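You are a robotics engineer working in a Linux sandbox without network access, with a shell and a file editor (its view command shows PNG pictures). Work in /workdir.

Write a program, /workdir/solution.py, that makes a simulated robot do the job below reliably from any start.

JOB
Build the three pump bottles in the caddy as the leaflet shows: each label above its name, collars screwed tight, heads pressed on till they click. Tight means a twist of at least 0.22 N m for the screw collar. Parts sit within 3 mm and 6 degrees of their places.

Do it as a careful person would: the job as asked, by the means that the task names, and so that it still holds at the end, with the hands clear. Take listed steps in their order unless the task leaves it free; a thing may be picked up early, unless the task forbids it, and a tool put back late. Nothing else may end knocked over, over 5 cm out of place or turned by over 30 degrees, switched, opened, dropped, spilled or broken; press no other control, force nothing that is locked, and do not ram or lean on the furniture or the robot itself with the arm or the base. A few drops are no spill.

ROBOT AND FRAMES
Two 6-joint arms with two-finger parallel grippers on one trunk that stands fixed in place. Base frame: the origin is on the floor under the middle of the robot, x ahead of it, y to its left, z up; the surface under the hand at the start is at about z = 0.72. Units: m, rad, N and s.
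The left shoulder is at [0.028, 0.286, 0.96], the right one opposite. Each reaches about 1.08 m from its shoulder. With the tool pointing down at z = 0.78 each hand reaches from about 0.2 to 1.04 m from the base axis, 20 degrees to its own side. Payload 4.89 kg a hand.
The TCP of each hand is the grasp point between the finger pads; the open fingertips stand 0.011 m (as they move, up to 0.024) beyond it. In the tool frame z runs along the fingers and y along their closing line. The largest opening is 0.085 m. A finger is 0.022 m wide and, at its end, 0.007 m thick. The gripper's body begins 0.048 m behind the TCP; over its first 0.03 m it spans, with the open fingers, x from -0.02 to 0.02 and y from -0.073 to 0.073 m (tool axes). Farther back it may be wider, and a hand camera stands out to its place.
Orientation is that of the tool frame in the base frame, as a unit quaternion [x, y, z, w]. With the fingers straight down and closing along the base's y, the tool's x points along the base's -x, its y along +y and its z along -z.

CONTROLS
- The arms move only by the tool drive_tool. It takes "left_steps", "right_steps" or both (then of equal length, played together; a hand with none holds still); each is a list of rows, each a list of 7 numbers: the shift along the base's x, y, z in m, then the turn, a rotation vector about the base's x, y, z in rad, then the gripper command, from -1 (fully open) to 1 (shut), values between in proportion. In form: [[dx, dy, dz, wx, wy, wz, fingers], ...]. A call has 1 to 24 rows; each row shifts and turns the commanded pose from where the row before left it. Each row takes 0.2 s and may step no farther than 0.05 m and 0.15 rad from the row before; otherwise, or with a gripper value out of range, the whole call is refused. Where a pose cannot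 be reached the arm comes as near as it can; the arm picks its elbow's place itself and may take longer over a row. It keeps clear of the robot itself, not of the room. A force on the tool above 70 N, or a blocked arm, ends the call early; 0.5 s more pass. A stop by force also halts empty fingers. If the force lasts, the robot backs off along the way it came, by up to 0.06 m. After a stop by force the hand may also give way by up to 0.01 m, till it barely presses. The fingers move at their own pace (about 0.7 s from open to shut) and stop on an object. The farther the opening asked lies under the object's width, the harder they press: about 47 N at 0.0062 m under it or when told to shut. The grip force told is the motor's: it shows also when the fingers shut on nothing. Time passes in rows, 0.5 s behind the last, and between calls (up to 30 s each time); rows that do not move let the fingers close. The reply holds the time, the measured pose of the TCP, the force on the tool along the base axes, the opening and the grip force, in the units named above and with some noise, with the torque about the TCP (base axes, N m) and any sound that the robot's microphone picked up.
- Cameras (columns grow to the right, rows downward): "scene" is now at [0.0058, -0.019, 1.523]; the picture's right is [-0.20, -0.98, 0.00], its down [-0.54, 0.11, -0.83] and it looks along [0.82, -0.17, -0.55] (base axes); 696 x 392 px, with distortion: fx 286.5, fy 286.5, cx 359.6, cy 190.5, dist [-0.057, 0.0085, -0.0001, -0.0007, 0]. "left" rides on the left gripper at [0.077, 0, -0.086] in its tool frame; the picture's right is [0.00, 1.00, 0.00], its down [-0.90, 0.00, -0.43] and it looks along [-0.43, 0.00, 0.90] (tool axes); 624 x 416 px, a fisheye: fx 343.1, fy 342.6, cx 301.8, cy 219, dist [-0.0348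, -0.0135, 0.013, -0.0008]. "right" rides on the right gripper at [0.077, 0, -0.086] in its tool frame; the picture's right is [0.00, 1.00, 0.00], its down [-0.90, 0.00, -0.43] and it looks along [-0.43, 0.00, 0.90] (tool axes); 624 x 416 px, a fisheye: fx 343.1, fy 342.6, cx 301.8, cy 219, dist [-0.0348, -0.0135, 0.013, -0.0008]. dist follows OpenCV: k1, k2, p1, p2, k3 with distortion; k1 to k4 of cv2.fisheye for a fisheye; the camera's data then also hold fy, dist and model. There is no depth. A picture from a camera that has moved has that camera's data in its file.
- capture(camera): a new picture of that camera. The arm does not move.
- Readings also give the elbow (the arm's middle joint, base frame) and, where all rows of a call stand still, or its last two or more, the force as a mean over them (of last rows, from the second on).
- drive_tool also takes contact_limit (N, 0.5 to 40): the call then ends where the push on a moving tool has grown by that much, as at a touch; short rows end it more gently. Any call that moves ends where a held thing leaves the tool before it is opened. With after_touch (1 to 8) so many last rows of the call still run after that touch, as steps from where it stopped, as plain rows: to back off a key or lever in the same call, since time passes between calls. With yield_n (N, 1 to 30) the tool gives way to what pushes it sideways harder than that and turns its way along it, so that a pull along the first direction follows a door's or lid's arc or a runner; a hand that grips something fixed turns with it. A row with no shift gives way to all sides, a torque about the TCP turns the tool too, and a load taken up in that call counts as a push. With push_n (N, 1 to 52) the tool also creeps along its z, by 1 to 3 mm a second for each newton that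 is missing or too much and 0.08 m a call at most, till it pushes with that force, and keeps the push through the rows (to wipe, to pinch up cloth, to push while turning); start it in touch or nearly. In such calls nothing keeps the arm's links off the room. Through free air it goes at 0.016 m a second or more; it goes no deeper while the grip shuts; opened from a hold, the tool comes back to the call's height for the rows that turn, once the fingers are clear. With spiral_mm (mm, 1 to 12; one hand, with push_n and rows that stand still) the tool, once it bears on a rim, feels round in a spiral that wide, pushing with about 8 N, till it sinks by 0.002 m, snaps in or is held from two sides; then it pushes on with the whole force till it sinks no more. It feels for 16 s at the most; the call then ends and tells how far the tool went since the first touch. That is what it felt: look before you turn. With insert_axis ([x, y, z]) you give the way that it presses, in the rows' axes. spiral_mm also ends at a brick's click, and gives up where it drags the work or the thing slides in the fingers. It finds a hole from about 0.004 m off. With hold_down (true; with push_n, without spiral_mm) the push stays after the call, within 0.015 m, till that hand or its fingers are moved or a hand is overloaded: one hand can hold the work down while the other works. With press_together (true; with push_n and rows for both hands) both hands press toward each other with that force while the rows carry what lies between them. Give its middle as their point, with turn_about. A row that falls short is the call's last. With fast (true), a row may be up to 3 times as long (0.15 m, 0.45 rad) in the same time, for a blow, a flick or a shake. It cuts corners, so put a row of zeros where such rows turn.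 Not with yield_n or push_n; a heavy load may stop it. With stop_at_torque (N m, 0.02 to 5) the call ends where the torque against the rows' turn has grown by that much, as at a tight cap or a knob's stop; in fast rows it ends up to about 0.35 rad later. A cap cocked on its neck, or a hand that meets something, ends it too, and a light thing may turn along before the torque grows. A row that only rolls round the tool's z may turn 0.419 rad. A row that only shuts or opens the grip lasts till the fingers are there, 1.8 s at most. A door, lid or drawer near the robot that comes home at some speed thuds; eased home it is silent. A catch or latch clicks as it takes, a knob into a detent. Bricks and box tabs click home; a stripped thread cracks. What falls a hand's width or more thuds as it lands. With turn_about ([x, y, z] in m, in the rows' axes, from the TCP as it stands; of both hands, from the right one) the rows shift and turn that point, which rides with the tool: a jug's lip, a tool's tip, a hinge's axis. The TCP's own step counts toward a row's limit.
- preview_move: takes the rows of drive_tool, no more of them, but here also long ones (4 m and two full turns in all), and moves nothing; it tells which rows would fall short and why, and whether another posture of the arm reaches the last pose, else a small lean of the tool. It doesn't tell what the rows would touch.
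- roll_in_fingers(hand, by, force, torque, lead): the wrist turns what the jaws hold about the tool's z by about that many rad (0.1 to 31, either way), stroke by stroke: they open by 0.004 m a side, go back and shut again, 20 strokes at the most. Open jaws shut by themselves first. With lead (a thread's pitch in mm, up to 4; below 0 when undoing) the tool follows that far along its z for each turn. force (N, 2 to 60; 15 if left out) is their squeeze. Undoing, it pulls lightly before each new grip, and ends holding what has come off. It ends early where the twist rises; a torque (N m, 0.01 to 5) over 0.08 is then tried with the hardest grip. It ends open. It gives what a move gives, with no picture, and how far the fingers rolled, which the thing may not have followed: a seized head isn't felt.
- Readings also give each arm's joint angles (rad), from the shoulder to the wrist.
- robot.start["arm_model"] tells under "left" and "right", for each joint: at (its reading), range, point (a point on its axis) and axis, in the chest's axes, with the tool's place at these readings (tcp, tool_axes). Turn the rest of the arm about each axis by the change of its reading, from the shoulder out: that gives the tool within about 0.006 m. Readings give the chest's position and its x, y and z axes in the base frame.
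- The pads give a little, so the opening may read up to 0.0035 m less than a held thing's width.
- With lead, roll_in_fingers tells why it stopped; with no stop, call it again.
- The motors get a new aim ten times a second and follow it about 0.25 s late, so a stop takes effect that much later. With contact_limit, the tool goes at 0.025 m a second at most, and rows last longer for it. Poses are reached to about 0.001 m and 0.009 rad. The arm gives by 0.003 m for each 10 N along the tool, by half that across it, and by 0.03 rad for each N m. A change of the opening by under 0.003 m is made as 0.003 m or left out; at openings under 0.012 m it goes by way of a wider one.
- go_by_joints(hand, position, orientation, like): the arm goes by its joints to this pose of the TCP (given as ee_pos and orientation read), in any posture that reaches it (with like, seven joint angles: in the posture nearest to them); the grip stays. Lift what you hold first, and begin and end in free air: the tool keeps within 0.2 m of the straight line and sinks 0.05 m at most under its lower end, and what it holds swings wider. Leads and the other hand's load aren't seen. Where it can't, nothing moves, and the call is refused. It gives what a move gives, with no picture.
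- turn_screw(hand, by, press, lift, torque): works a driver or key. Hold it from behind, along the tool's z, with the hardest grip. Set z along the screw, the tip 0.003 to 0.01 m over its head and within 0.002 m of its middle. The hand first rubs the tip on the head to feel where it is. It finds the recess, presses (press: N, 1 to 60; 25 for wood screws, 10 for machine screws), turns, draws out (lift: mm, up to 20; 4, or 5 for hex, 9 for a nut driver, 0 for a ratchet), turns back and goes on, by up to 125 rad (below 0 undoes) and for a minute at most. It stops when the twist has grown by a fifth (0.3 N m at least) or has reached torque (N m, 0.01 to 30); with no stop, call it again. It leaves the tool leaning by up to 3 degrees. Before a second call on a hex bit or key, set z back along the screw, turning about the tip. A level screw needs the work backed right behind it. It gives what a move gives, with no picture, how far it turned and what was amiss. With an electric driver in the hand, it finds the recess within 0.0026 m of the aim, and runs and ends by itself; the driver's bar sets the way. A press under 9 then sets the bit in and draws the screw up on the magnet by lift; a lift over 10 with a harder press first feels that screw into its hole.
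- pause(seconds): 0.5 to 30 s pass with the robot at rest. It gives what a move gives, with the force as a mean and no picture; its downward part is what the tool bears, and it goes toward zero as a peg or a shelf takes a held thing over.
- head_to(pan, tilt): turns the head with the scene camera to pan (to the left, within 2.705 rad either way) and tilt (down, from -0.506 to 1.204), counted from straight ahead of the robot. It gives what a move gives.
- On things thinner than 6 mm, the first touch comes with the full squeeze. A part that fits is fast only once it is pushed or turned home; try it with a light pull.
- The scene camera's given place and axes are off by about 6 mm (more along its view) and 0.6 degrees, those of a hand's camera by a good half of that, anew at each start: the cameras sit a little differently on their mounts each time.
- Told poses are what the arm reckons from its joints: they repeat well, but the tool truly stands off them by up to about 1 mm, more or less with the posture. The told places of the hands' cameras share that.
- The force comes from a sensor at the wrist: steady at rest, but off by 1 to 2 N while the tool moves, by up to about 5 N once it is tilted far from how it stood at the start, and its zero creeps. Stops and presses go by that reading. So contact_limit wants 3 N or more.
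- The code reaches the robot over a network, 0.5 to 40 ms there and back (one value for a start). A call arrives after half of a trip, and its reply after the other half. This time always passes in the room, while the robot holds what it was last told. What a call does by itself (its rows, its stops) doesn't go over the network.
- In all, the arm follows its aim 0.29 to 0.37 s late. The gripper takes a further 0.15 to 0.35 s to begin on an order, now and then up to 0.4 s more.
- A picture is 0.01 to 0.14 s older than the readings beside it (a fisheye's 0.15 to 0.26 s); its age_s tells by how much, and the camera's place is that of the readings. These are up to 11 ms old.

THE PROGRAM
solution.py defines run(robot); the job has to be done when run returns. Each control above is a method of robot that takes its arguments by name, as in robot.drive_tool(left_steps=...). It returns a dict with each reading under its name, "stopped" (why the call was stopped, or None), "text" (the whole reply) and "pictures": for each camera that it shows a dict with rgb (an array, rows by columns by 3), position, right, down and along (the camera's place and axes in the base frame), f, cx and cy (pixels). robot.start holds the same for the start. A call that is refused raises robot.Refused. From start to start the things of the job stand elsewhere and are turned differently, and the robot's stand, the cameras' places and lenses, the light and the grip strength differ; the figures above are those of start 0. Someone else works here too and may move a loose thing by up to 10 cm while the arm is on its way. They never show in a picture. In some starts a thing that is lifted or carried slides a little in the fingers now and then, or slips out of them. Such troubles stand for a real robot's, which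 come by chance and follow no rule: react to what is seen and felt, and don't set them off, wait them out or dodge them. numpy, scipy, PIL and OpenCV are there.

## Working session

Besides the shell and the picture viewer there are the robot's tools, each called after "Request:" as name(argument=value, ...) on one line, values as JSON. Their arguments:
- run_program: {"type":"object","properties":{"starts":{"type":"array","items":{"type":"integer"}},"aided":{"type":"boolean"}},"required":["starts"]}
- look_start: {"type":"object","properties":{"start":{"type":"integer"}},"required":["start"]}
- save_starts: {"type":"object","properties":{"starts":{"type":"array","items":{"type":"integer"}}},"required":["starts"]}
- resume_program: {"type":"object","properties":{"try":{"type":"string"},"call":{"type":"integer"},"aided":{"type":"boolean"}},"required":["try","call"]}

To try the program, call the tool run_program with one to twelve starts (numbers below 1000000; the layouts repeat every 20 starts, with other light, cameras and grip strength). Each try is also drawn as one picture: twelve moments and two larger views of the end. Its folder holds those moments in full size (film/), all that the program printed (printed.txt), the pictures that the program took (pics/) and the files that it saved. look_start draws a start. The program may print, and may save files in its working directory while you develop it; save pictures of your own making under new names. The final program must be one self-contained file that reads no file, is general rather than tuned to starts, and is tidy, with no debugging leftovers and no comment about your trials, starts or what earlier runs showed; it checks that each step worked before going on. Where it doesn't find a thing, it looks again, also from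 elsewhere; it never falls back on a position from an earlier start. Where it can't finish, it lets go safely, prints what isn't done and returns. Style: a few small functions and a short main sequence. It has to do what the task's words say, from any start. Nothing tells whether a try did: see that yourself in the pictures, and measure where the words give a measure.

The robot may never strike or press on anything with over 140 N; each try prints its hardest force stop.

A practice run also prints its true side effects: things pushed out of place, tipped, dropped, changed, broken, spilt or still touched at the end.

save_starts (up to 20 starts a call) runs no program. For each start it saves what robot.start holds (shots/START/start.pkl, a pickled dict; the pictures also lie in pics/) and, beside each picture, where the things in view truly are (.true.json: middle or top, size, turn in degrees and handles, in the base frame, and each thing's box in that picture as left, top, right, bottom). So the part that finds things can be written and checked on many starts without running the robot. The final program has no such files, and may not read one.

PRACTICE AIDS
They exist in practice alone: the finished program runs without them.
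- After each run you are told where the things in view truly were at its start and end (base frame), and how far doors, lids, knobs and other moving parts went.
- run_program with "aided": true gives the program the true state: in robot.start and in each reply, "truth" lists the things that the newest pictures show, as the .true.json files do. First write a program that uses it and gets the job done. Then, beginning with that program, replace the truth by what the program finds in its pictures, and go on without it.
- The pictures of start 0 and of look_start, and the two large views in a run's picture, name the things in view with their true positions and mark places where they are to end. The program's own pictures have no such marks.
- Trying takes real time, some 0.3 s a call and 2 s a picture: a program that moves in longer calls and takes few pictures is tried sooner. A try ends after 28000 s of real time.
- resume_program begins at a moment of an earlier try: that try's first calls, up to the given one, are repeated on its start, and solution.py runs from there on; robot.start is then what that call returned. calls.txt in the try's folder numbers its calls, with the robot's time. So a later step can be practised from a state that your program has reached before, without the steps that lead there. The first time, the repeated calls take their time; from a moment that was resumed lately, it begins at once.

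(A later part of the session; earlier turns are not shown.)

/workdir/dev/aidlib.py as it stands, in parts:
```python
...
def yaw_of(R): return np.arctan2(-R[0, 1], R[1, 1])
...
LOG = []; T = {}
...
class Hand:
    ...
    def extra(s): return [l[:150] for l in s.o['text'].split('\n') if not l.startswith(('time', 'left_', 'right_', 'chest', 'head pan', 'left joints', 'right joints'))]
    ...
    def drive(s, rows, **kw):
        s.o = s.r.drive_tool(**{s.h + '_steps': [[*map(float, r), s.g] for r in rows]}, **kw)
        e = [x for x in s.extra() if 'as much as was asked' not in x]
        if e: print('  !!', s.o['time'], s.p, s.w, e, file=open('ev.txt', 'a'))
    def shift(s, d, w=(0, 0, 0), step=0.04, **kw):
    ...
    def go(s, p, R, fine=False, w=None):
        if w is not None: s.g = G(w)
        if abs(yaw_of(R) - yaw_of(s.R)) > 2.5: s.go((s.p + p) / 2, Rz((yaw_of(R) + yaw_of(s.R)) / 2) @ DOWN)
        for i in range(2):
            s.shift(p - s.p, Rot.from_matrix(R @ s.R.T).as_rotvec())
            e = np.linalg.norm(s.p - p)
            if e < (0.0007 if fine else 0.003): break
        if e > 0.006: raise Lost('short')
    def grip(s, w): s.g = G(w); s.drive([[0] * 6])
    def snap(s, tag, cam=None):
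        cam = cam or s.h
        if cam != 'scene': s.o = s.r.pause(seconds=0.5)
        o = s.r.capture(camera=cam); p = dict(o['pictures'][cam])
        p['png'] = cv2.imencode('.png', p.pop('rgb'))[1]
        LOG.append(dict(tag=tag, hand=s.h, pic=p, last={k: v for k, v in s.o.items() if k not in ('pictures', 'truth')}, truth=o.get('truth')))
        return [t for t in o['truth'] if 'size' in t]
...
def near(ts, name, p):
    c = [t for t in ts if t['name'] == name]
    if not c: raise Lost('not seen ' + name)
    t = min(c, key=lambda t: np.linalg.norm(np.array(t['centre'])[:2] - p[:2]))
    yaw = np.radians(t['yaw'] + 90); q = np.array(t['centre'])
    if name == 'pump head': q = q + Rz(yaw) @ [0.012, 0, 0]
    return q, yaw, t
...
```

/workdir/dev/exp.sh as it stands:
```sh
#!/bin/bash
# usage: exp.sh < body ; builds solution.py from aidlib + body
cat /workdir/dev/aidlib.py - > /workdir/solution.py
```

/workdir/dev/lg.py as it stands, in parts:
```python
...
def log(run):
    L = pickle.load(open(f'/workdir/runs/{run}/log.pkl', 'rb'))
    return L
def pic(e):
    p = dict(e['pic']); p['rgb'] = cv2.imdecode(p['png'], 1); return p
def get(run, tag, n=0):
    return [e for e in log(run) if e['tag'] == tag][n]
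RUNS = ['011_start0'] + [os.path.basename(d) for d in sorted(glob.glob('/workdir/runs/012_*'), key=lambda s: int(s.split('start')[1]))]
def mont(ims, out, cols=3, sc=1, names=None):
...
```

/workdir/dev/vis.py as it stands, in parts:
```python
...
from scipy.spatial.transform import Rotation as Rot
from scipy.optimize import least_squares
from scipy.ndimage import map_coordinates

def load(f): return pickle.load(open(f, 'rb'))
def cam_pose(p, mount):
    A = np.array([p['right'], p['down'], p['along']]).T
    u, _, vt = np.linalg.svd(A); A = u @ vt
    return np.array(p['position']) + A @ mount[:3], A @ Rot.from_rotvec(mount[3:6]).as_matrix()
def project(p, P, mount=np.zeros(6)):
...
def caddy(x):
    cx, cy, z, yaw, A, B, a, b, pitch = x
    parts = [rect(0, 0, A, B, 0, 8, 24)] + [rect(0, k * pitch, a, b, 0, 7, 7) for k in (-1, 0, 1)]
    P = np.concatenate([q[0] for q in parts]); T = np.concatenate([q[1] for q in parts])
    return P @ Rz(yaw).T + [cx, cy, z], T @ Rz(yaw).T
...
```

```bash
cd /workdir; cat runs/016_start19/out.txt
```

```text
touch [740.2 -55.4 909. ] [-0.7, 0.2, 0.3] 0.024 [0.729, -0.055, 0.892] [0.882, 0.902] -90.0 0 [0.741, -0.055, 0.813] 0
    6 [-0.6, 0.0, 5.8] [ 0.7403 -0.0552  0.9083] []
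after push [740.3 -55.2 908.3] [-0.9, 0.1, 5.8] 0.024 [0.729, -0.055, 0.891] [0.882, 0.901] -90.0 1 [0.741, -0.055, 0.813] 0
    [-0.4, 0.4, 0.7] [ 0.7402 -0.0553  0.9084] []
relieved [740.3 -55.3 908.4] [-0.4, 0.5, 0.4] 0.024 [0.729, -0.055, 0.892] [0.882, 0.901] -90.0 0 [0.741, -0.055, 0.813] 0
open [740.3 -55.4 907.4] [-0.3, 0.1, 0.0] 0.0328 [0.725, -0.056, 0.881] [0.857, 0.905] -87.0 47 [0.741, -0.055, 0.813] 0
shut [740.2 -55.4 907.5] [-0.3, 0.3, 0.2] 0.024 [0.725, -0.055, 0.881] [0.857, 0.906] -89.0 46 [0.741, -0.055, 0.813] 0
    15 [-1.1, -0.5, 14.3] [ 0.7404 -0.055   0.9051] []
after push [740.4 -54.9 905.1] [-0.7, -0.5, 14.3] 0.024 [0.726, -0.055, 0.879] [0.854, 0.903] -89.0 47 [0.741, -0.054, 0.813] 0
    [0.2, 0.2, 2.6] [ 0.7396 -0.0551  0.9051] []
relieved [739.6 -55.1 905.1] [0.0, 0.2, 2.4] 0.024 [0.725, -0.055, 0.879] [0.855, 0.903] -89.0 47 [0.74, -0.055, 0.813] 0
open [739.8 -55.1 904.5] [-0.7, 0.3, 0.6] 0.0317 [0.726, -0.055, 0.88] [0.856, 0.904] -89.0 46 [0.741, -0.055, 0.813] 0
shut [739.8 -55.1 904.5] [-0.4, 0.4, 0.7] 0.024 [0.726, -0.055, 0.88] [0.856, 0.904] -89.0 46 [0.741, -0.055, 0.813] 0
    20 [-3.4, 0.3, 19.7] [ 0.74   -0.055   0.9031] []
after push [740.  -55.  903.1] [-3.2, 0.6, 19.7] 0.024 [0.726, -0.055, 0.878] [0.854, 0.903] -89.0 47 [0.741, -0.054, 0.813] 0
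    [-0.3, 0.0, 1.1] [ 0.7398 -0.0553  0.9033] []
relieved [739.8 -55.3 903.3] [-0.1, 0.2, 0.9] 0.024 [0.726, -0.055, 0.879] [0.855, 0.903] -89.0 46 [0.741, -0.055, 0.813] 0
open [739.8 -55.3 903.3] [0.0, 0.1, 1.0] 0.0317 [0.726, -0.055, 0.88] [0.856, 0.904] -89.0 46 [0.741, -0.055, 0.813] 0
shut [739.8 -55.3 903.4] [-0.2, 0.2, 0.9] 0.024 [0.726, -0.055, 0.88] [0.856, 0.904] -89.0 46 [0.741, -0.055, 0.813] 0
    25 [-3.0, 0.2, 23.9] [ 0.74   -0.055   0.9023] []
after push [740.  -55.  902.3] [-3.1, 0.3, 24.1] 0.024 [0.726, -0.055, 0.878] [0.854, 0.903] -89.0 47 [0.741, -0.054, 0.813] 0
    [0.1, 0.4, 2.7] [ 0.74   -0.055   0.9025] []
relieved [740.  -55.  902.5] [0.2, 0.5, 2.8] 0.024 [0.726, -0.055, 0.879] [0.854, 0.903] -89.0 46 [0.741, -0.055, 0.813] 0
open [740.2 -54.8 901.3] [0.0, 0.1, 0.5] 0.0328 [0.726, -0.055, 0.88] [0.856, 0.904] -89.0 46 [0.741, -0.054, 0.813] 0
shut [740.2 -54.9 901.3] [-0.1, 0.1, 0.6] 0.024 [0.726, -0.055, 0.88] [0.856, 0.904] -89.0 46 [0.741, -0.054, 0.813] 0
top touch [740.3 -55.1 926.2] [-0.7, 0.3, 0.3] 0.0 [0.726, -0.055, 0.88] [0.855, 0.904] -89.0 47 [0.741, -0.054, 0.813] 0
    [-5.2, -0.7, 48.1] [ 0.7406 -0.0541  0.924 ] []
pressed [740.7 -54.1 923.9] [-4.6, -0.7, 47.7] 0.0 [0.726, -0.055, 0.878] [0.854, 0.903] -88.0 45 [0.742, -0.054, 0.813] 0
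regrip [739.8 -55.1 902.3] [-0.3, 0.7, 0.6] 0.024 [0.726, -0.055, 0.879] [0.855, 0.903] -88.0 45 [0.741, -0.055, 0.813] 0
    [-0.01, -0.01, -0.01] 0.04200244662782813
turn [739.6 -55.1 902.4] [-0.7, 0.4, 0.5] 0.024 [0.726, -0.056, 0.879] [0.855, 0.903] -86.0 45 [0.741, -0.055, 0.813] 0
    [-0.01, 0.0, 0.0] 0.08404382919048546
turn [739.4 -55.  902.7] [-0.2, 0.4, 1.1] 0.024 [0.726, -0.056, 0.879] [0.855, 0.903] -84.0 45 [0.741, -0.054, 0.813] 0
    [-0.06, -0.02, 0.0] 0.12409336487149492
turn [739.9 -54.8 903. ] [-0.8, 0.6, 3.0] 0.024 [0.726, -0.057, 0.879] [0.855, 0.904] -81.0 45 [0.741, -0.054, 0.813] 0
    [-0.08, -0.01, 0.0] 0.16014277033093224
turn [739.8 -54.8 903.1] [-0.8, 0.4, 3.0] 0.024 [0.726, -0.057, 0.88] [0.855, 0.904] -79.0 45 [0.741, -0.054, 0.813] 0
pull [739.7 -54.8 905.6] [-0.1, 0.9, -0.1] 0.024 [0.726, -0.057, 0.882] [0.858, 0.906] -79.0 45 [0.741, -0.054, 0.813] 0
```

```bash
cd /workdir; dev/exp.sh <<'EOF'
def P(*a): print(*a, file=open('out.txt', 'a'))
def run(robot):
    h = Hand(robot, 'right'); h.g = 1
    def st(tag):
        ts = h.snap(tag); a = near(ts, 'pump head', h.p)[2]; b = near(ts, 'dip tube pump', h.p)[2]
        P(tag, (h.p * 1000).round(1), h.o['right_ft_force'], h.w, a['centre'], a['foot_top_z'], a['yaw'], a['tilt'], b['centre'], b['yaw'], b['tilt'])
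    try:
        h.shift([0, 0, -0.02], step=0.002, contact_limit=3); st('touch')
        h.shift([0, 0, -0.022], step=0.001, contact_limit=28); P('   ', h.o['right_ft_force'], h.p, h.extra()); st('after push')
        h.grip(0.036); st('open')
        h.shift([0, 0, 0.03]); h.grip(0)
        h.shift([0, 0, -0.025], step=0.003, contact_limit=5); st('top touch')
        h.drive([[0] * 6] * 15, push_n=48); P('   ', h.o['right_ft_force'], h.p, h.extra()); st('pressed')
        h.shift([0, 0, 0.04]); h.grip(0.036); h.go(np.array([h.p[0], h.p[1], 0.902]), h.R); h.grip(0); st('regrip')
        for i in range(4):
            h.shift([0, 0, 0], [0, 0, -0.04]); P('   ', h.o['right_moment'], yaw_of(h.R)); st('turn')
        h.grip(0.036); st('open')
    finally:
        pickle.dump(LOG, open('log.pkl', 'wb'))
EOF
```

```text
(no output)
```

Request:
resume_program(try="012_start19", call=504, aided=true)

```text
start 19: the program ran to its end; ended at 841 s after 38 calls; force stops 0; side effects: none; picture: runs/017_start19/film.png
truly, at the start (base frame, m): shower caddy middle [0.74, 0.02, 0.742], turned -90.0 degrees; refill bottle middle [0.787, 0.197, 0.785], turned -94.0 degrees; dip tube pump middle [0.805, -0.164, 0.805], turned -90.0 degrees; refill bottle middle [0.797, 0.342, 0.785], turned -94.0 degrees; dip tube pump middle [0.805, -0.226, 0.805], turned -90.0 degrees; refill bottle middle [0.792, 0.269, 0.785], turned -94.0 degrees; dip tube pump middle [0.805, -0.288, 0.805], turned -90.0 degrees; screw collar middle [0.702, 0.338, 0.738], turned -94.0 degrees; pump head middle [0.708, -0.164, 0.739], turned -90.0 degrees; screw collar middle [0.697, 0.276, 0.738], turned -94.0 degrees; pump head middle [0.708, -0.226, 0.739], turned -90.0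 degrees; screw collar middle [0.69, 0.181, 0.738], turned 96.0 degrees; pump head middle [0.708, -0.288, 0.739], turned -90.0 degrees; pump board middle [0.76, -0.226, 0.778], turned -90.0 degrees; bottle board middle [0.747, 0.272, 0.724], turned -94.0 degrees
truly, at the end (base frame, m): shower caddy middle [0.74, 0.02, 0.742], turned -90.0 degrees; refill bottle middle [0.74, 0.094, 0.788], turned -90.0 degrees; dip tube pump middle [0.741, 0.095, 0.813], turned -90.0 degrees; refill bottle middle [0.74, 0.02, 0.788], turned -89.0 degrees; dip tube pump middle [0.74, 0.021, 0.813], turned -88.0 degrees; refill bottle middle [0.74, -0.054, 0.788], turned -92.0 degrees; dip tube pump middle [0.74, -0.054, 0.813], turned -93.0 degrees; screw collar middle [0.74, 0.094, 0.842], turned 77.0 degrees; pump head middle [0.728, 0.094, 0.884], turned -90.0 degrees; screw collar middle [0.74, 0.02, 0.842], turned 78.0 degrees; pump head middle [0.728, 0.021, 0.884], turned -90.0 degrees; screw collar middle [0.74, -0.054, 0.842], turned -13.0 degrees; pump head middle [0.728, -0.052, 0.884], turned -98.0 degrees; pump board middle [0.76, -0.226, 0.778], turned -90.0 degrees; shower set leaflet middle [1.071, 0.053, 0.853], turned -91.0 degrees; bottle board middle [0.747, 0.272, 0.724], turned -94.0 degrees
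```

```bash
cd /workdir; cat runs/017_start19/out.txt
```

```text
touch [740.2 -55.4 909. ] [-0.7, 0.2, 0.3] 0.024 [0.729, -0.055, 0.892] [0.882, 0.902] -90.0 0 [0.741, -0.055, 0.813] -90.0 0
    [-0.2, -0.2, 0.9] [ 0.7405 -0.0551  0.9052] ["stopped in row 21 (right hand): the force on the tool changed by as much as was asked; the commanded pose now lies on the row's line, as far along as "]
after push [739.6 -54.8 905.3] [0.1, 0.2, -0.1] 0.024 [0.728, -0.055, 0.888] [0.879, 0.898] -90.0 1 [0.741, -0.055, 0.813] -90.0 0
open [739.6 -55.  904.4] [-0.2, 0.3, 0.3] 0.0355 [0.729, -0.055, 0.888] [0.879, 0.898] -90.0 0 [0.741, -0.055, 0.813] -90.0 0
top touch [740.1 -55.6 921.6] [-0.3, 0.6, 0.8] 0.0 [0.729, -0.055, 0.888] [0.879, 0.898] -90.0 0 [0.741, -0.055, 0.813] -90.0 0
    [-6.7, -3.9, 49.5] [ 0.7404 -0.0551  0.9173] ['heard: snap']
pressed [740.3 -55.  917.3] [-6.3, -3.6, 49.1] 0.0 [0.729, -0.054, 0.884] [0.874, 0.894] -90.0 0 [0.742, -0.054, 0.813] -90.0 0
regrip [739.6 -55.8 902.4] [-0.2, 0.6, -0.3] 0.024 [0.729, -0.055, 0.885] [0.875, 0.894] -89.0 0 [0.741, -0.055, 0.813] -90.0 0
    [-0.03, 0.07, 0.1] -0.03200574349048202
turn [739.4 -55.7 902.4] [-1.0, 0.5, 0.0] 0.024 [0.729, -0.055, 0.885] [0.875, 0.894] -91.0 0 [0.741, -0.055, 0.813] -92.0 1
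    [-0.05, 0.0, 0.12] -0.07405708638364845
turn [740.2 -55.5 902.6] [-1.6, 0.6, 0.3] 0.024 [0.73, -0.054, 0.885] [0.875, 0.895] -94.0 0 [0.741, -0.055, 0.813] -93.0 1
    [-0.06, -0.02, 0.12] -0.11409824881688883
turn [739.7 -55.3 902.6] [-1.1, 0.6, 0.6] 0.024 [0.73, -0.054, 0.885] [0.875, 0.895] -96.0 0 [0.741, -0.055, 0.813] -93.0 1
    [-0.07, -0.03, 0.12] -0.1481679372905929
turn [739.7 -55.3 902.5] [-1.2, 1.1, 2.6] 0.024 [0.729, -0.053, 0.885] [0.875, 0.895] -98.0 0 [0.741, -0.055, 0.813] -93.0 1
open [739.7 -55.5 902. ] [-0.2, 0.6, -0.1] 0.0355 [0.728, -0.052, 0.884] [0.875, 0.894] -98.0 1 [0.74, -0.054, 0.813] -93.0 0
```

```bash
cd /workdir
cat > dev/see.py <<'EOF'
from dataclasses import dataclass, field
from itertools import product

import cv2
import numpy as np
from scipy.spatial.transform import Rotation

MM = 0.001
TABLE = 0.72


# ---------------------------------------------------------------- poses (4 x 4 matrices)

def pose(shift=(0, 0, 0), turn=(0, 0, 0)):
    T = np.eye(4)
    T[:3, :3], T[:3, 3] = Rotation.from_rotvec(turn).as_matrix(), shift
    return T


def spin(angle):
    return pose(turn=(0, 0, angle))


def up(height):
    return pose((0, 0, height))


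def apply(T, points):
    return points @ T[:3, :3].T + T[:3, 3]


def unit(v):
    return v / (np.linalg.norm(v, axis=-1, keepdims=True) + 1e-12)


def yaw_of(T):
    return np.arctan2(T[1, 0] - T[0, 1], T[0, 0] + T[1, 1])


def tilt_of(T):
    return np.arccos(np.clip(T[2, 2], -1, 1))


def grid(*axes):
    return np.stack(np.meshgrid(*axes, indexing='ij'), -1).reshape(-1, len(axes))


inv = np.linalg.inv


# ---------------------------------------------------------------- shapes

class Block:
    """An upright prism with round corners, given in mm. One without height is only a drawn line."""

    def __init__(self, half_x, half_y, corner, foot, top, fillet=0, at=(0, 0, 0), turn=(0, 0, 0)):
        self.core = np.array([half_x - corner, half_y - corner]) * MM
        self.corner, self.foot, self.top, self.fillet = np.array([corner, foot, top, fillet]) * MM
        self.frame = pose(np.array(at) * MM, turn)
        angles = np.linspace(0, 2 * np.pi, 721) + 1e-3
        loop = self.support(np.c_[np.cos(angles), np.sin(angles)])
        run = np.r_[0, np.cumsum(np.linalg.norm(np.diff(loop, axis=0), axis=1))]
        stops = np.linspace(0, run[-1], int(np.clip(run[-1] / (2 * MM), 8, 60 + run[-1] / (12 * MM))), endpoint=False)
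        self.loop = np.c_[np.interp(stops, run, loop[:, 0]), np.interp(stops, run, loop[:, 1])]
        self.normals = unit(np.sign(self.loop) * np.maximum(np.abs(self.loop) - self.core + 1e-5, 0))

    def support(self, normals):
        return np.sign(normals) * self.core + self.corner * normals

    def distance(self, points):
        x, y, z = np.moveaxis((points - self.frame[:3, 3]) @ self.frame[:3, :3], -1, 0)
        side = box_distance(np.abs(x) - self.core[0], np.abs(y) - self.core[1]) - self.corner
        end = np.abs(z - (self.foot + self.top) / 2) - (self.top - self.foot) / 2
        return box_distance(side + self.fillet, end + self.fillet) - self.fillet

    def edges(self, eye):
        """Points and directions of the rims and of the side contours as seen from the eye."""
        eye = apply(inv(self.frame), eye)
        out = np.c_[self.normals, np.zeros(len(self.loop))]
        along = np.cross([0, 0, 1], out)
        points, directions = [], []
        for z, axis in {self.foot: np.array([0, 0, -1]), self.top: np.array([0, 0, 1])}.items():
            rim = np.c_[self.loop, np.full(len(out), z)]
            grazing = unit(np.cross(along, eye - rim))
            grazing *= np.sign((grazing * (out + axis)).sum(1))[:, None]
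            keep = ((grazing @ axis > 0) & ((grazing * out).sum(1) > 0)) | (self.fillet == 0)
            points.append((rim + self.fillet * (grazing - out - axis))[keep])
            directions.append(along[keep])
        heights = np.arange(self.foot + self.fillet + MM, self.top - self.fillet, max(2 * MM, (self.top - self.foot) / 16))
        for side in (-1, 1):
            xy = np.zeros(2)
            for _ in range(3):
                xy = self.support(side * unit(eye[:2] - xy)[::-1] * [-1, 1])
            points.append(np.c_[np.tile(xy, (len(heights), 1)), heights])
            directions.append(np.tile([0, 0, 1], (len(heights), 1)))
        return apply(self.frame, np.vstack(points)), np.vstack(directions) @ self.frame[:3, :3].T


def box_distance(a, b):
    return np.hypot(np.maximum(a, 0), np.maximum(b, 0)) + np.minimum(np.maximum(a, b), 0)


def rod(radius, foot, top, **more):
    return Block(radius, radius, radius, foot, top, **more)


def ring(radius, z, count=8):
    angles = np.arange(count) * 2 * np.pi / count + np.pi / 4
    return np.c_[radius * np.cos(angles), radius * np.sin(angles), np.full(count, z)] * MM


@dataclass(eq=False)
class Kind:
    """A kind of thing. Its frame stands on its foot; labels and spouts face along -x."""
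    name: str
    blocks: list
    colour: str = ''
    spots: np.ndarray = None     # points that show its colour


@dataclass(eq=False)
class Thing:
    kind: Kind
    pose: np.ndarray
    quality: float = 0.0

    def distance(self, points):
        local = apply(inv(self.pose), points)
        return np.min([b.distance(local) for b in self.kind.blocks if b.top > b.foot], axis=0)


FRONT = (0, -np.pi / 2, 0)
PITCH = 74
CADDY = Kind('caddy', [Block(42, 116, 0, 0, 45)] + [Block(26.2, 26.2, 0, 45, 45, at=(0, k * PITCH, 0)) for k in (-1, 0, 1)],
             'pale', grid([-34, 34], np.linspace(-108, 108, 7), [45]) * MM)
RACK = Kind('rack', [Block(25, 100, 0, 109, 117)] + [Block(25, 4, 0, 9, 109, at=(0, y, 0)) for y in (-96, 96)],
            'wood', grid([-19, 19], np.linspace(-93, 93, 7), [117]) * MM)
BOTTLES = {colour: Kind(colour + ' bottle', [Block(25, 25, 5, 0, 97, fillet=4), rod(12, 97, 113), rod(9, 113, 113),
                                             Block(20.5, 19.5, 0, 25, 25, at=(0, 0, 64.5), turn=FRONT)], colour, ring(24, 95, 4))
           for colour in ('teal', 'purple', 'orange')}
PUMP = Kind('pump', [rod(2.25, 0, 63), rod(8, 75, 102), rod(13, 102, 104), rod(7, 104, 122), rod(5.5, 122, 132), rod(4, 132, 140)],
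            'pale', np.vstack([ring(9, 104), ring(3, 120, 4), ring(0, 135, 1)]))
COLLAR = Kind('collar', [rod(17.5, 0, 18), rod(7.5, 18, 18)], 'grey', ring(12.5, 18))
HEAD = Kind('head', [rod(12, 0, 19), rod(3, 10, 36, at=(0, 0, 15), turn=FRONT)],
            'black', np.vstack([ring(8, 15, 4), grid([-18, -25, -32], [0], [15]) * MM]))


def gripper(opening):
    """The hand in its tool frame."""
    half, tip = opening / 2 / MM, 24 - 13 * (opening / 0.085) ** 2
    blocks = [Block(20, 42, 0, -78, -48), Block(45, 45, 45, -240, -78), Block(25, 25, 0, -115, -76, at=(70, 0, 0))]
    for side in (-1, 1):
        blocks += [Block(11, 4, 0, tip - 38, tip, at=(0, side * (half + 4), 0)),
                   Block(8, 7, 0, tip - 55, tip - 14, at=(0, side * (half + 8), 0)),
                   Block(20, 19, 0, -60, tip - 42, at=(0, side * (half * 0.55 + 30), 0))]
    return Kind('hand', blocks)


# ---------------------------------------------------------------- pictures

class View:
    """A picture from a hand's fisheye camera, with that camera's pose."""

    def __init__(self, picture, hand, mount):
        self.lens, self.hand, self.mount = picture, hand, mount
        self.told = pose(picture['position'])
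        self.told[:3, :3] = Rotation.from_matrix(np.c_[picture['right'], picture['down'], picture['along']]).as_matrix()
        self.rgb = cv2.GaussianBlur(picture['rgb'].astype(np.float32), (0, 0), 0.7)
        dx, dy = (cv2.Sobel(self.rgb, -1, *order) / 8 for order in ((1, 0), (0, 1)))
        slope = dx + 1j * dy
        faint = (1.5 + 0.03 * self.rgb.mean(2)) ** 2
        self.grain = (slope ** 2).sum(2) / ((np.abs(slope) ** 2).sum(2) + faint)

    @property
    def eye(self):
        return (self.told @ self.mount)[:3, 3]

    def project(self, points):
        x, y, z = np.moveaxis(apply(inv(self.told @ self.mount), points), -1, 0)
        r = np.hypot(x, y) + 1e-12
        angle = np.minimum(np.arctan2(r, z), 1.4)
        scale = angle * np.polyval([*self.lens['dist'][::-1], 1], angle ** 2) / r
        return self.lens['cx'] + self.lens['f'] * scale * x + 1j * (self.lens['cy'] + self.lens['fy'] * scale * y)

    def inside(self, pixels):
        return (np.abs(pixels.real - self.rgb.shape[1] / 2) < self.rgb.shape[1] / 2 - 4) & (
            np.abs(pixels.imag - self.rgb.shape[0] / 2) < self.rgb.shape[0] / 2 - 4)

    def read(self, image, pixels):
        pixels = np.where(self.inside(pixels), pixels + 0.5 + 0.5j, 0)
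        return image[pixels.imag.astype(int), pixels.real.astype(int)] * (pixels != 0)

    def visible(self, points, things):
        shown = self.inside(self.project(points))
        rays = points[:, None] + (self.eye - points)[:, None] * np.linspace(0.06, 0.95, 48)[:, None] ** 2
        for thing in things:
            shown[shown] = thing.distance(rays[shown]).min(1) > -0.2 * MM
        return shown

    def outline(self, thing, others=()):
        """The thing's visible edge points (in its frame) and their normals in the picture."""
        eye = apply(inv(thing.pose), self.eye)
        points, directions = (np.vstack(part) for part in zip(*(b.edges(eye) for b in thing.kind.blocks)))
        shown = self.visible(apply(thing.pose, points), [thing, *others])
        points, directions = points[shown], directions[shown]
        along = self.project(apply(thing.pose, points + 0.1 * MM * directions)) - self.project(apply(thing.pose, points))
        return points, 1j * along / (np.abs(along) + 1e-9)

    def support(self, points, normals):
        """How well the picture's edges follow an outline, from -1 to 1."""
        return (self.read(self.grain, self.project(points)) * normals.conj() ** 2).real.sum(-1) / (len(normals) + 5)

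    def nearest_edges(self, pixels, normals, reach):
        """The strongest edge across each outline point, and its weight."""
        steps = np.arange(-reach - 0.5, reach + 0.6, 0.25)
        line = pixels[:, None] + normals[:, None] * steps
        profile = sum(cv2.remap(self.rgb, np.float32(p.real), np.float32(p.imag), cv2.INTER_CUBIC)
                      for p in (line + 1j * k * normals[:, None] for k in (-1, 0, 1))) / 3
        slope = np.linalg.norm(profile[:, 4:] - profile[:, :-4], axis=2)
        peaks = (slope[:, 1:-1] >= slope[:, 2:]) & (slope[:, 1:-1] > slope[:, :-2])
        best = np.argmax(peaks * slope[:, 1:-1] / (1 + (steps[3:-3] / reach) ** 2), axis=1)
        a, b, c = (slope[np.arange(len(best)), best + k] for k in range(3))
        offset = steps[3 + best] + 0.25 * np.clip((a - c) / np.minimum(2 * (a - 2 * b + c), -1e-6), -1, 1)
        return pixels + normals * offset, peaks.any(1) * b ** 2 / (b ** 2 + 36)


def refine(thing, views, others=(), spread=(9, 9, 9, 0.3, 0.3, 0.3), reaches=(3, 2, 2, 1.5), free_mount=False):
    """Fit the thing's outline to the edges in the views; spread (mm and rad) is the doubt about its pose."""
    spread = np.r_[np.array(spread) * ([MM] * 3 + [1] * 3), ([4 * MM] * 3 + [0.01] * 3) * free_mount]
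    start, mount, x = thing.pose, views[0].mount, np.zeros(len(spread))

    def place(x):
        thing.pose = start @ pose(x[:3], x[3:6])
        for view in views * free_mount:
            view.mount = mount @ pose(x[6:9], x[9:])

    def pixels(x):
        place(x)
        return [view.project(apply(thing.pose, points)) for view, (points, _) in zip(views, outlines)]

    for reach in reaches:
        outlines = [view.outline(thing, [*others, *view.hand]) for view in views]
        if min(len(points) for points, _ in outlines) < 12:
            thing.quality = 0.0
            return thing
        normals = np.concatenate([n for _, n in outlines])
        found = [view.nearest_edges(p, n, reach) for view, p, (_, n) in zip(views, pixels(x), outlines)]
        edges, weights = (np.concatenate(part) for part in zip(*found))
        misses = lambda x: ((np.concatenate(pixels(x)) - edges) * normals.conj()).real
        slopes = np.transpose([(misses(x + step) - misses(x)) / 0.01 for step in np.diag(spread) * 0.01])
        for _ in range(4):
            miss = misses(x)
            weighted = slopes.T * weights / (1 + (3 * miss / reach) ** 2)
            x = x - spread * np.linalg.solve(weighted @ slopes + np.eye(len(x)), weighted @ miss + x / (spread + 1e-12))
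        thing.quality = np.mean(weights / (1 + (misses(x) / 0.7) ** 2))
    return thing
EOF
cat > dev/tl.py <<'EOF'
from lg import *
from see import *
import re, time
np.set_printoptions(precision=2, suppress=True, linewidth=170)
DOWN = pose(turn=(0, np.pi, 0))
def tool(e):
    h = e['hand']; T = pose(e['last'][h + '_ee_pos']); T[:3, :3] = Rotation.from_quat(e['last'][h + '_orientation']).as_matrix(); return T
try: MOUNTS = pickle.load(open('/workdir/dev/mounts.pkl', 'rb'))
except Exception: MOUNTS = {}
def view(run, e, hand=True):
    if isinstance(e, str): e = get(run, e)
    return View(pic(e), [Thing(gripper(e['last'][e['hand'] + '_opening']), tool(e))] if hand else [], MOUNTS.get((run, e['hand']), np.eye(4)))
NAMES = {'bottle':'refill bottle','pump':'dip tube pump','collar':'screw collar','head':'pump head','caddy':'shower caddy'}
HEIGHT = {'bottle': .113, 'pump': .14, 'collar': .018, 'head': .019, 'caddy': .045}
def truths(e, name):
    out = []
    for t in e['truth']:
        if t.get('name') == NAMES[name] and 'size' in t:
            T = pose([*t['centre'][:2], (t['foot_top_z'][0] + t['foot_top_z'][1] + 2 * t['centre'][2]) / 4 - HEIGHT[name] / 2], [0, 0, np.radians(t['yaw'] + 90)])
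            if name == 'head': T = T @ pose([0.012, 0, 0])
            out.append((T, t))
    return out
def kind(name): return {'bottle': BOTTLES['teal'], 'pump': PUMP, 'collar': COLLAR, 'head': HEAD, 'caddy': CADDY}[name]
def overlay(v, things, others=(), sc=3, size=None, centre=None):
    im = cv2.resize(v.lens['rgb'], None, fx=sc, fy=sc, interpolation=cv2.INTER_CUBIC); allp = []
    for t in things:
        P, n = v.outline(t, [o for o in [*others, *v.hand] if o is not t]); px = (v.project(apply(t.pose, P)) + 0.5 + 0.5j) * sc; allp += list(px)
        for q in px: cv2.circle(im, (int(q.real), int(q.imag)), 1 if sc > 2 else 0, (255, 0, 0), -1)
    if size:
        c = centre * sc if centre is not None else np.mean(allp) if allp else 0j
        im = cv2.getRectSubPix(im, (size, size), (float(c.real), float(c.imag)))
    return im[::-1, ::-1]
EOF
cat > dev/t_cal.py <<'EOF'
from tl import *
M = {}
for run in RUNS:
    for hand in ('left', 'right'):
        es = [e for e in log(run) if e['tag'] == 'cal' and e['hand'] == hand]
        vs = [view(run, e) for e in es]
        for v in vs: v.mount = np.eye(4)
        T = truths(es[0], 'caddy')[0][0]; T[2, 3] = TABLE; c = Thing(CADDY, T.copy()); t0 = time.time()
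        refine(c, vs, spread=(9, 9, 1, 0.002, 0.002, 0.1), reaches=(9, 7, 5, 4, 3, 2, 2), free_mount=True)
        m = vs[0].mount; M[run, hand] = m
        print(run, hand, round(c.quality, 2), (c.pose[:3, 3] - T[:3, 3]) * 1e3, np.degrees(yaw_of(c.pose) - yaw_of(T)).round(2), m[:3, 3] * 1e3, Rotation.from_matrix(m[:3, :3]).as_rotvec() * 1e3, round(time.time() - t0, 1))
pickle.dump(M, open('mounts.pkl', 'wb'))
EOF
cd dev; python t_cal.py
```

```text
011_start0 left 0.8 [ 0.4  -0.8  -0.03] 0.08 [ 5.28 -3.48  0.36] [-5.94  1.77  3.85] 0.3
011_start0 right 0.83 [ 0.01 -0.74 -0.34] 0.13 [-0.42  0.76  3.82] [ 4.01  4.84 -2.25] 0.3
012_start1 left 0.84 [-0.19  0.98 -0.74] 0.12 [-2.09 -1.94 -8.52] [-7.22  0.71 -3.49] 0.3
012_start1 right 0.82 [ 0.21 -0.04 -0.02] 0.09 [-2.    0.89  6.79] [ 4.64 -1.58  3.52] 0.3
012_start2 left 0.83 [ 0.2   0.42 -0.28] -0.22 [ 1.63  2.53 -2.67] [-1.07  2.86  6.06] 0.3
012_start2 right 0.81 [0.7  1.57 0.48] 0.05 [ 0.34 -0.5  -1.46] [ 1.96  2.28 -2.74] 0.3
012_start3 left 0.8 [ 0.75 -0.31  0.25] 0.13 [ 1.95 -1.92 -2.78] [-0.68  1.8  -5.87] 0.3
012_start3 right 0.83 [-0.18  1.19  0.77] 0.09 [-1.23 -1.18  2.51] [ 0.82 -2.26  1.51] 0.3
012_start4 left 0.83 [ 0.6  -0.89  0.13] 0.42 [ -1.76  -1.05 -11.24] [ 0.6  13.08 -1.48] 0.3
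012_start4 right 0.8 [ 0.49 -1.01 -0.68] 0.25 [ 2.77  3.4  -3.75] [-1.85  2.98  1.92] 0.3
012_start5 left 0.82 [-0.3   0.28  0.09] -0.19 [-2.87 -1.93  4.07] [-2.24  1.34 -4.31] 0.3
012_start5 right 0.8 [-0.23  0.33  0.46] 0.19 [-3.17 -0.34 -0.86] [-4.75  0.57 -2.53] 0.3
012_start7 left 0.83 [-0.35  0.28 -0.02] -0.02 [3.51 1.52 3.47] [ 1.09 -0.95  2.45] 0.3
012_start7 right 0.82 [-0.16 -0.03  0.01] 0.17 [1.22 0.96 1.67] [ 3.65  8.82 -4.32] 0.3
012_start8 left 0.81 [ 1.9  -1.15  0.36] 0.22 [ 3.11  0.05 -5.45] [-1.88 -1.79  9.73] 0.3
012_start8 right 0.8 [ 1.17 -1.05 -0.03] 0.45 [-0.46 -2.61  4.56] [-10.29   2.12  -1.23] 0.3
012_start10 left 0.82 [1.48 0.07 0.53] -0.05 [ 0.33  0.09 -7.26] [-1.5   2.75  2.89] 0.3
012_start10 right 0.84 [0.81 0.34 0.05] 0.16 [-2.69 -3.95 -2.68] [ 0.76  4.73 -0.21] 0.3
012_start12 left 0.82 [-0.1   0.52 -0.05] 0.04 [-4.1   0.17 -4.95] [-4.14 -1.95  2.12] 0.3
012_start12 right 0.82 [-0.06  0.56  0.09] -0.1 [ 3.24 -0.15 -0.98] [-3.61 -0.49  3.19] 0.3
012_start15 left 0.76 [0.26 2.06 0.02] -0.45 [ 3.35 -3.66  3.76] [-2.   -4.69  1.51] 0.3
012_start15 right 0.0 [2.02 1.11 5.94] -1.66 [ 3.64 10.24 -8.51] [29.26 -9.26 24.08] 0.1
012_start16 left 0.82 [-0.19 -0.27  0.52] -0.14 [0.19 1.3  1.98] [-2.05  5.71  1.61] 0.3
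012_start16 right 0.83 [0.5  0.07 0.34] -0.06 [-0.19  1.74  1.82] [ 2.11 -2.99  2.94] 0.3
012_start19 left 0.8 [ 0.15 -0.85  0.53] 0.24 [ 0.5   3.11 -0.25] [-1.13  4.2  -2.92] 0.3
012_start19 right 0.81 [ 0.13 -0.61 -0.14] 0.16 [-2.36 -4.6   3.1 ] [-2.14  4.69 -3.21] 0.3
```

```bash
cd /workdir/dev; cat > t_ov.py <<'EOF'
from tl import *
ims = []
run = '012_start15'
for e in [e for e in log(run) if e['tag'] == 'cal' and e['hand'] == 'right']:
    v = view(run, e); v.mount = np.eye(4); ims.append(overlay(v, [Thing(CADDY, truths(e, 'caddy')[0][0])], sc=1))
run = '012_start7'
for tag in ('bottle1_look', 'bottle1_target', 'head1_hover', 'pump1_target', 'collar1_target'):
    v = view(run, tag); h = v.hand; v.hand = []; ims.append(overlay(v, h, sc=1))
mont(ims, '../pics/m.png', 3)
EOF
python t_ov.py
```

```text
(no output)
```

View /workdir/pics/m.png

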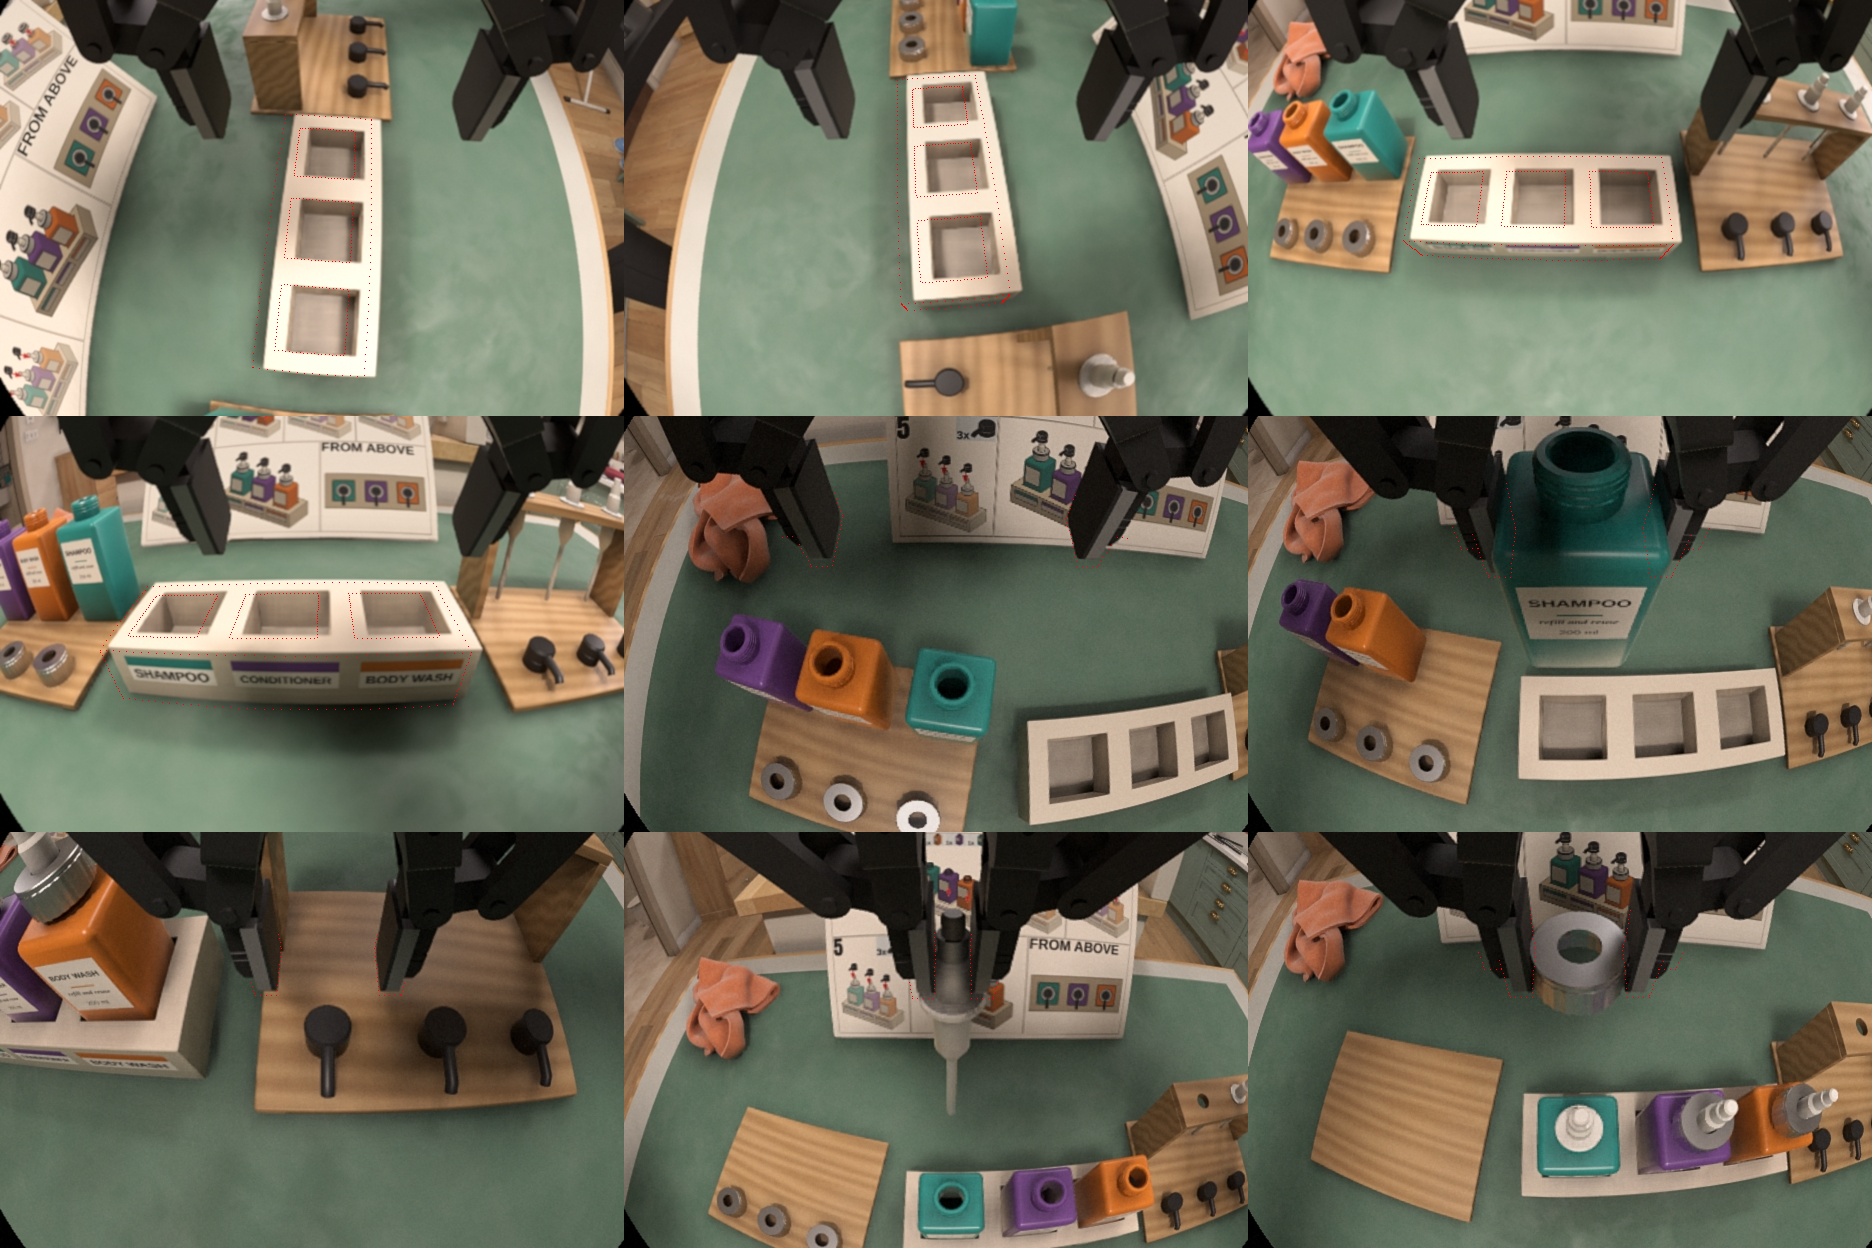

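```bash
cd /workdir/dev; python - <<'EOF'
s = open('see.py').read()
s = s[:s.index('def refine(')] + '''def refine(thing, views, others=(), spread=(9, 9, 9, 0.3, 0.3, 0.3), reaches=(3, 2, 2, 1.5)):
    """Fit the thing's outline to the edges in the views; spread (mm and rad) is the doubt about its pose."""
    spread = np.array(spread) * ([MM] * 3 + [1] * 3)
    placed = lambda x: thing.pose @ pose(x[:3] * spread[:3], x[3:] * spread[3:])
    x = np.zeros(6)
    for reach in reaches:
        outlines = [view.outline(Thing(thing.kind, placed(x)), [*others, view.hand]) for view in views]
        seen = [(view, *outline) for view, outline in zip(views, outlines) if len(outline[0]) >= 12]
        if not seen:
            return Thing(thing.kind, thing.pose)
        found = [(*view.nearest_edges(view.project(apply(placed(x), p)), n, reach), n) for view, p, n in seen]
        edges, weights, normals = (np.concatenate(part) for part in zip(*found))

        def misses(x):
            pixels = np.concatenate([view.project(apply(placed(x), p)) for view, p, _ in seen])
            return ((pixels - edges) * normals.conj()).real

        slopes = np.transpose([(misses(x + step) - misses(x)) / 0.01 for step in np.eye(6) * 0.01])
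        for _ in range(4):
            weighted = slopes.T * weights / (1 + (3 * misses(x) / reach) ** 2)
            x = x - np.linalg.solve(weighted @ slopes + np.eye(6), weighted @ misses(x) + x)
    return Thing(thing.kind, placed(x), np.mean(weights / (1 + (misses(x) / 0.7) ** 2)))


def best_shift(view, thing, shifts, others=()):
    """The thing moved by that one of the shifts which lays its outline best on the picture's edges."""
    points, normals = view.outline(thing, [*others, view.hand])
    scores = view.support(apply(thing.pose, points) + shifts[:, None], normals)
    return Thing(thing.kind, pose(shifts[scores.argmax()]) @ thing.pose, scores.max())


def level_shifts(reach, step=1.5):
    steps = np.arange(-(reach // step), reach // step + 1) * step * MM
    return grid(steps, steps, [0])


def calibrate(views, caddy):
    """The camera's true seat on its hand, from views of the caddy from several sides."""
    corners = grid([-42, 42], [-116, 0, 116], [45]) * MM
    fits = [refine(best_shift(view, caddy, level_shifts(18)), [view], reaches=(5, 4, 3, 2, 2)) for view in views]
    seen = np.array([view.project(apply(fit.pose, corners)) for view, fit in zip(views, fits)])
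    spread = np.array([5 * MM] * 3 + [0.01] * 3 + [20 * MM, 20 * MM, 1 * MM, 0.1])

    def misses(x):
        for view in views:
            view.mount = pose(x[:3], x[3:6])
        miss = np.array([view.project(apply(caddy.pose @ pose(x[6:9], (0, 0, x[9])), corners)) for view in views]) - seen
        return np.r_[miss.real.ravel(), miss.imag.ravel(), 0.3 * x / spread]

    result = least_squares(misses, np.zeros(10), x_scale=spread)
    return pose(result.x[:3], result.x[3:6]), np.abs(result.fun).max(), [f.quality for f in fits], result.x[6:]
'''
s = s.replace("from scipy.spatial", "from scipy.optimize import least_squares\nfrom scipy.spatial")
s = s.replace(", Block(25, 25, 0, -115, -76, at=(70, 0, 0))]", "]")
open('see.py', 'w').write(s)
s = open('tl.py').read()
s = s.replace("[Thing(gripper(e['last'][e['hand'] + '_opening']), tool(e))] if hand else []", "Thing(gripper(e['last'][e['hand'] + '_opening']), tool(e))").replace("*v.hand", "v.hand")
open('tl.py', 'w').write(s)
EOF
cat > t_cal.py <<'EOF'
from tl import *
M = {}
for run in RUNS:
    for hand in ('left', 'right'):
        es = [e for e in log(run) if e['tag'] == 'cal' and e['hand'] == hand]
        vs = [view(run, e) for e in es]
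        for v in vs: v.mount = np.eye(4)
        T = truths(es[0], 'caddy')[0][0]; T[2, 3] = TABLE; c = Thing(CADDY, T.copy()); t0 = time.time()
        m, err, q, d = calibrate(vs, c); M[run, hand] = m
        print(run[4:], hand, round(err, 2), np.round(q, 2), d * 1e3, m[:3, 3] * 1e3, Rotation.from_matrix(m[:3, :3]).as_rotvec() * 1e3, round(time.time() - t0, 1))
pickle.dump(M, open('mounts.pkl', 'wb'))
EOF
python t_cal.py | cut -c1-150 | sed -n '1,4p;19,26p'
cat > t_ov.py <<'EOF'
from tl import *
ims = []
run = '012_start7'
for tag in ('bottle1_look', 'bottle1_target', 'head1_hover', 'pump1_target'):
    v = view(run, tag); ims.append(overlay(v, [v.hand], sc=3)[:600, 200:1700])
mont(ims, '../pics/m.png', 2, 0.66)
EOF
python t_ov.py
```

```text
start0 left 0.44 [0.83 0.78 0.8  0.82] [ 0.42 -0.74 -0.11  0.36] [ 5.36 -3.35  0.28] [-5.16  1.56  5.15] 0.4
start0 right 0.32 [0.87 0.86 0.88 0.77] [ 0.06 -0.71 -0.43  1.24] [-0.33  0.57  3.92] [ 3.54  4.46 -1.19] 0.3
start1 left 0.51 [0.89 0.84 0.83 0.82] [-0.17  0.97 -0.75  2.46] [-1.97 -1.98 -8.5 ] [-7.29  0.26 -4.  ] 0.3
start1 right 0.41 [0.9  0.85 0.85 0.76] [ 0.18 -0.04 -0.06  1.89] [-2.02  0.78  6.87] [ 4.39 -1.56  3.32] 0.3
start12 left 0.31 [0.88 0.83 0.83 0.81] [-0.08  0.5  -0.06  1.27] [-4.01  0.12 -4.89] [-4.27 -2.3   1.32] 0.3
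start12 right 0.57 [0.9  0.83 0.85 0.82] [-0.07  0.52  0.05 -0.87] [ 3.3  -0.23 -0.9 ] [-3.83 -0.6   1.89] 0.3
start15 left 1.51 [0.85 0.8  0.77 0.61] [  0.07   1.84   1.51 -17.05] [ 4.51 -1.08  1.48] [ 3.98 -8.34  7.27] 0.3
start15 right 0.74 [0.91 0.82 0.85 0.78] [0.64 1.88 0.94 0.27] [9.84 0.42 0.23] [ 5.78 -1.14 -2.91] 0.3
start16 left 0.5 [0.89 0.84 0.84 0.82] [-0.27 -0.23  0.62 -3.1 ] [0.5  1.56 1.97] [-1.36  4.59  1.97] 0.3
start16 right 0.4 [0.89 0.83 0.84 0.8 ] [ 0.49  0.08  0.31 -1.09] [-0.19  1.73  1.87] [ 2.14 -3.01  3.11] 0.3
start19 left 0.45 [0.87 0.84 0.83 0.8 ] [ 0.15 -0.86  0.43  4.36] [ 0.58  2.99 -0.14] [-1.28  3.89 -3.28] 0.3
start19 right 2.69 [0.88 0.83 0.82 0.64] [-0.33 -0.29  2.52 27.43] [-7.07  0.19 -1.07] [  8.91  19.96 -20.44] 0.3
```

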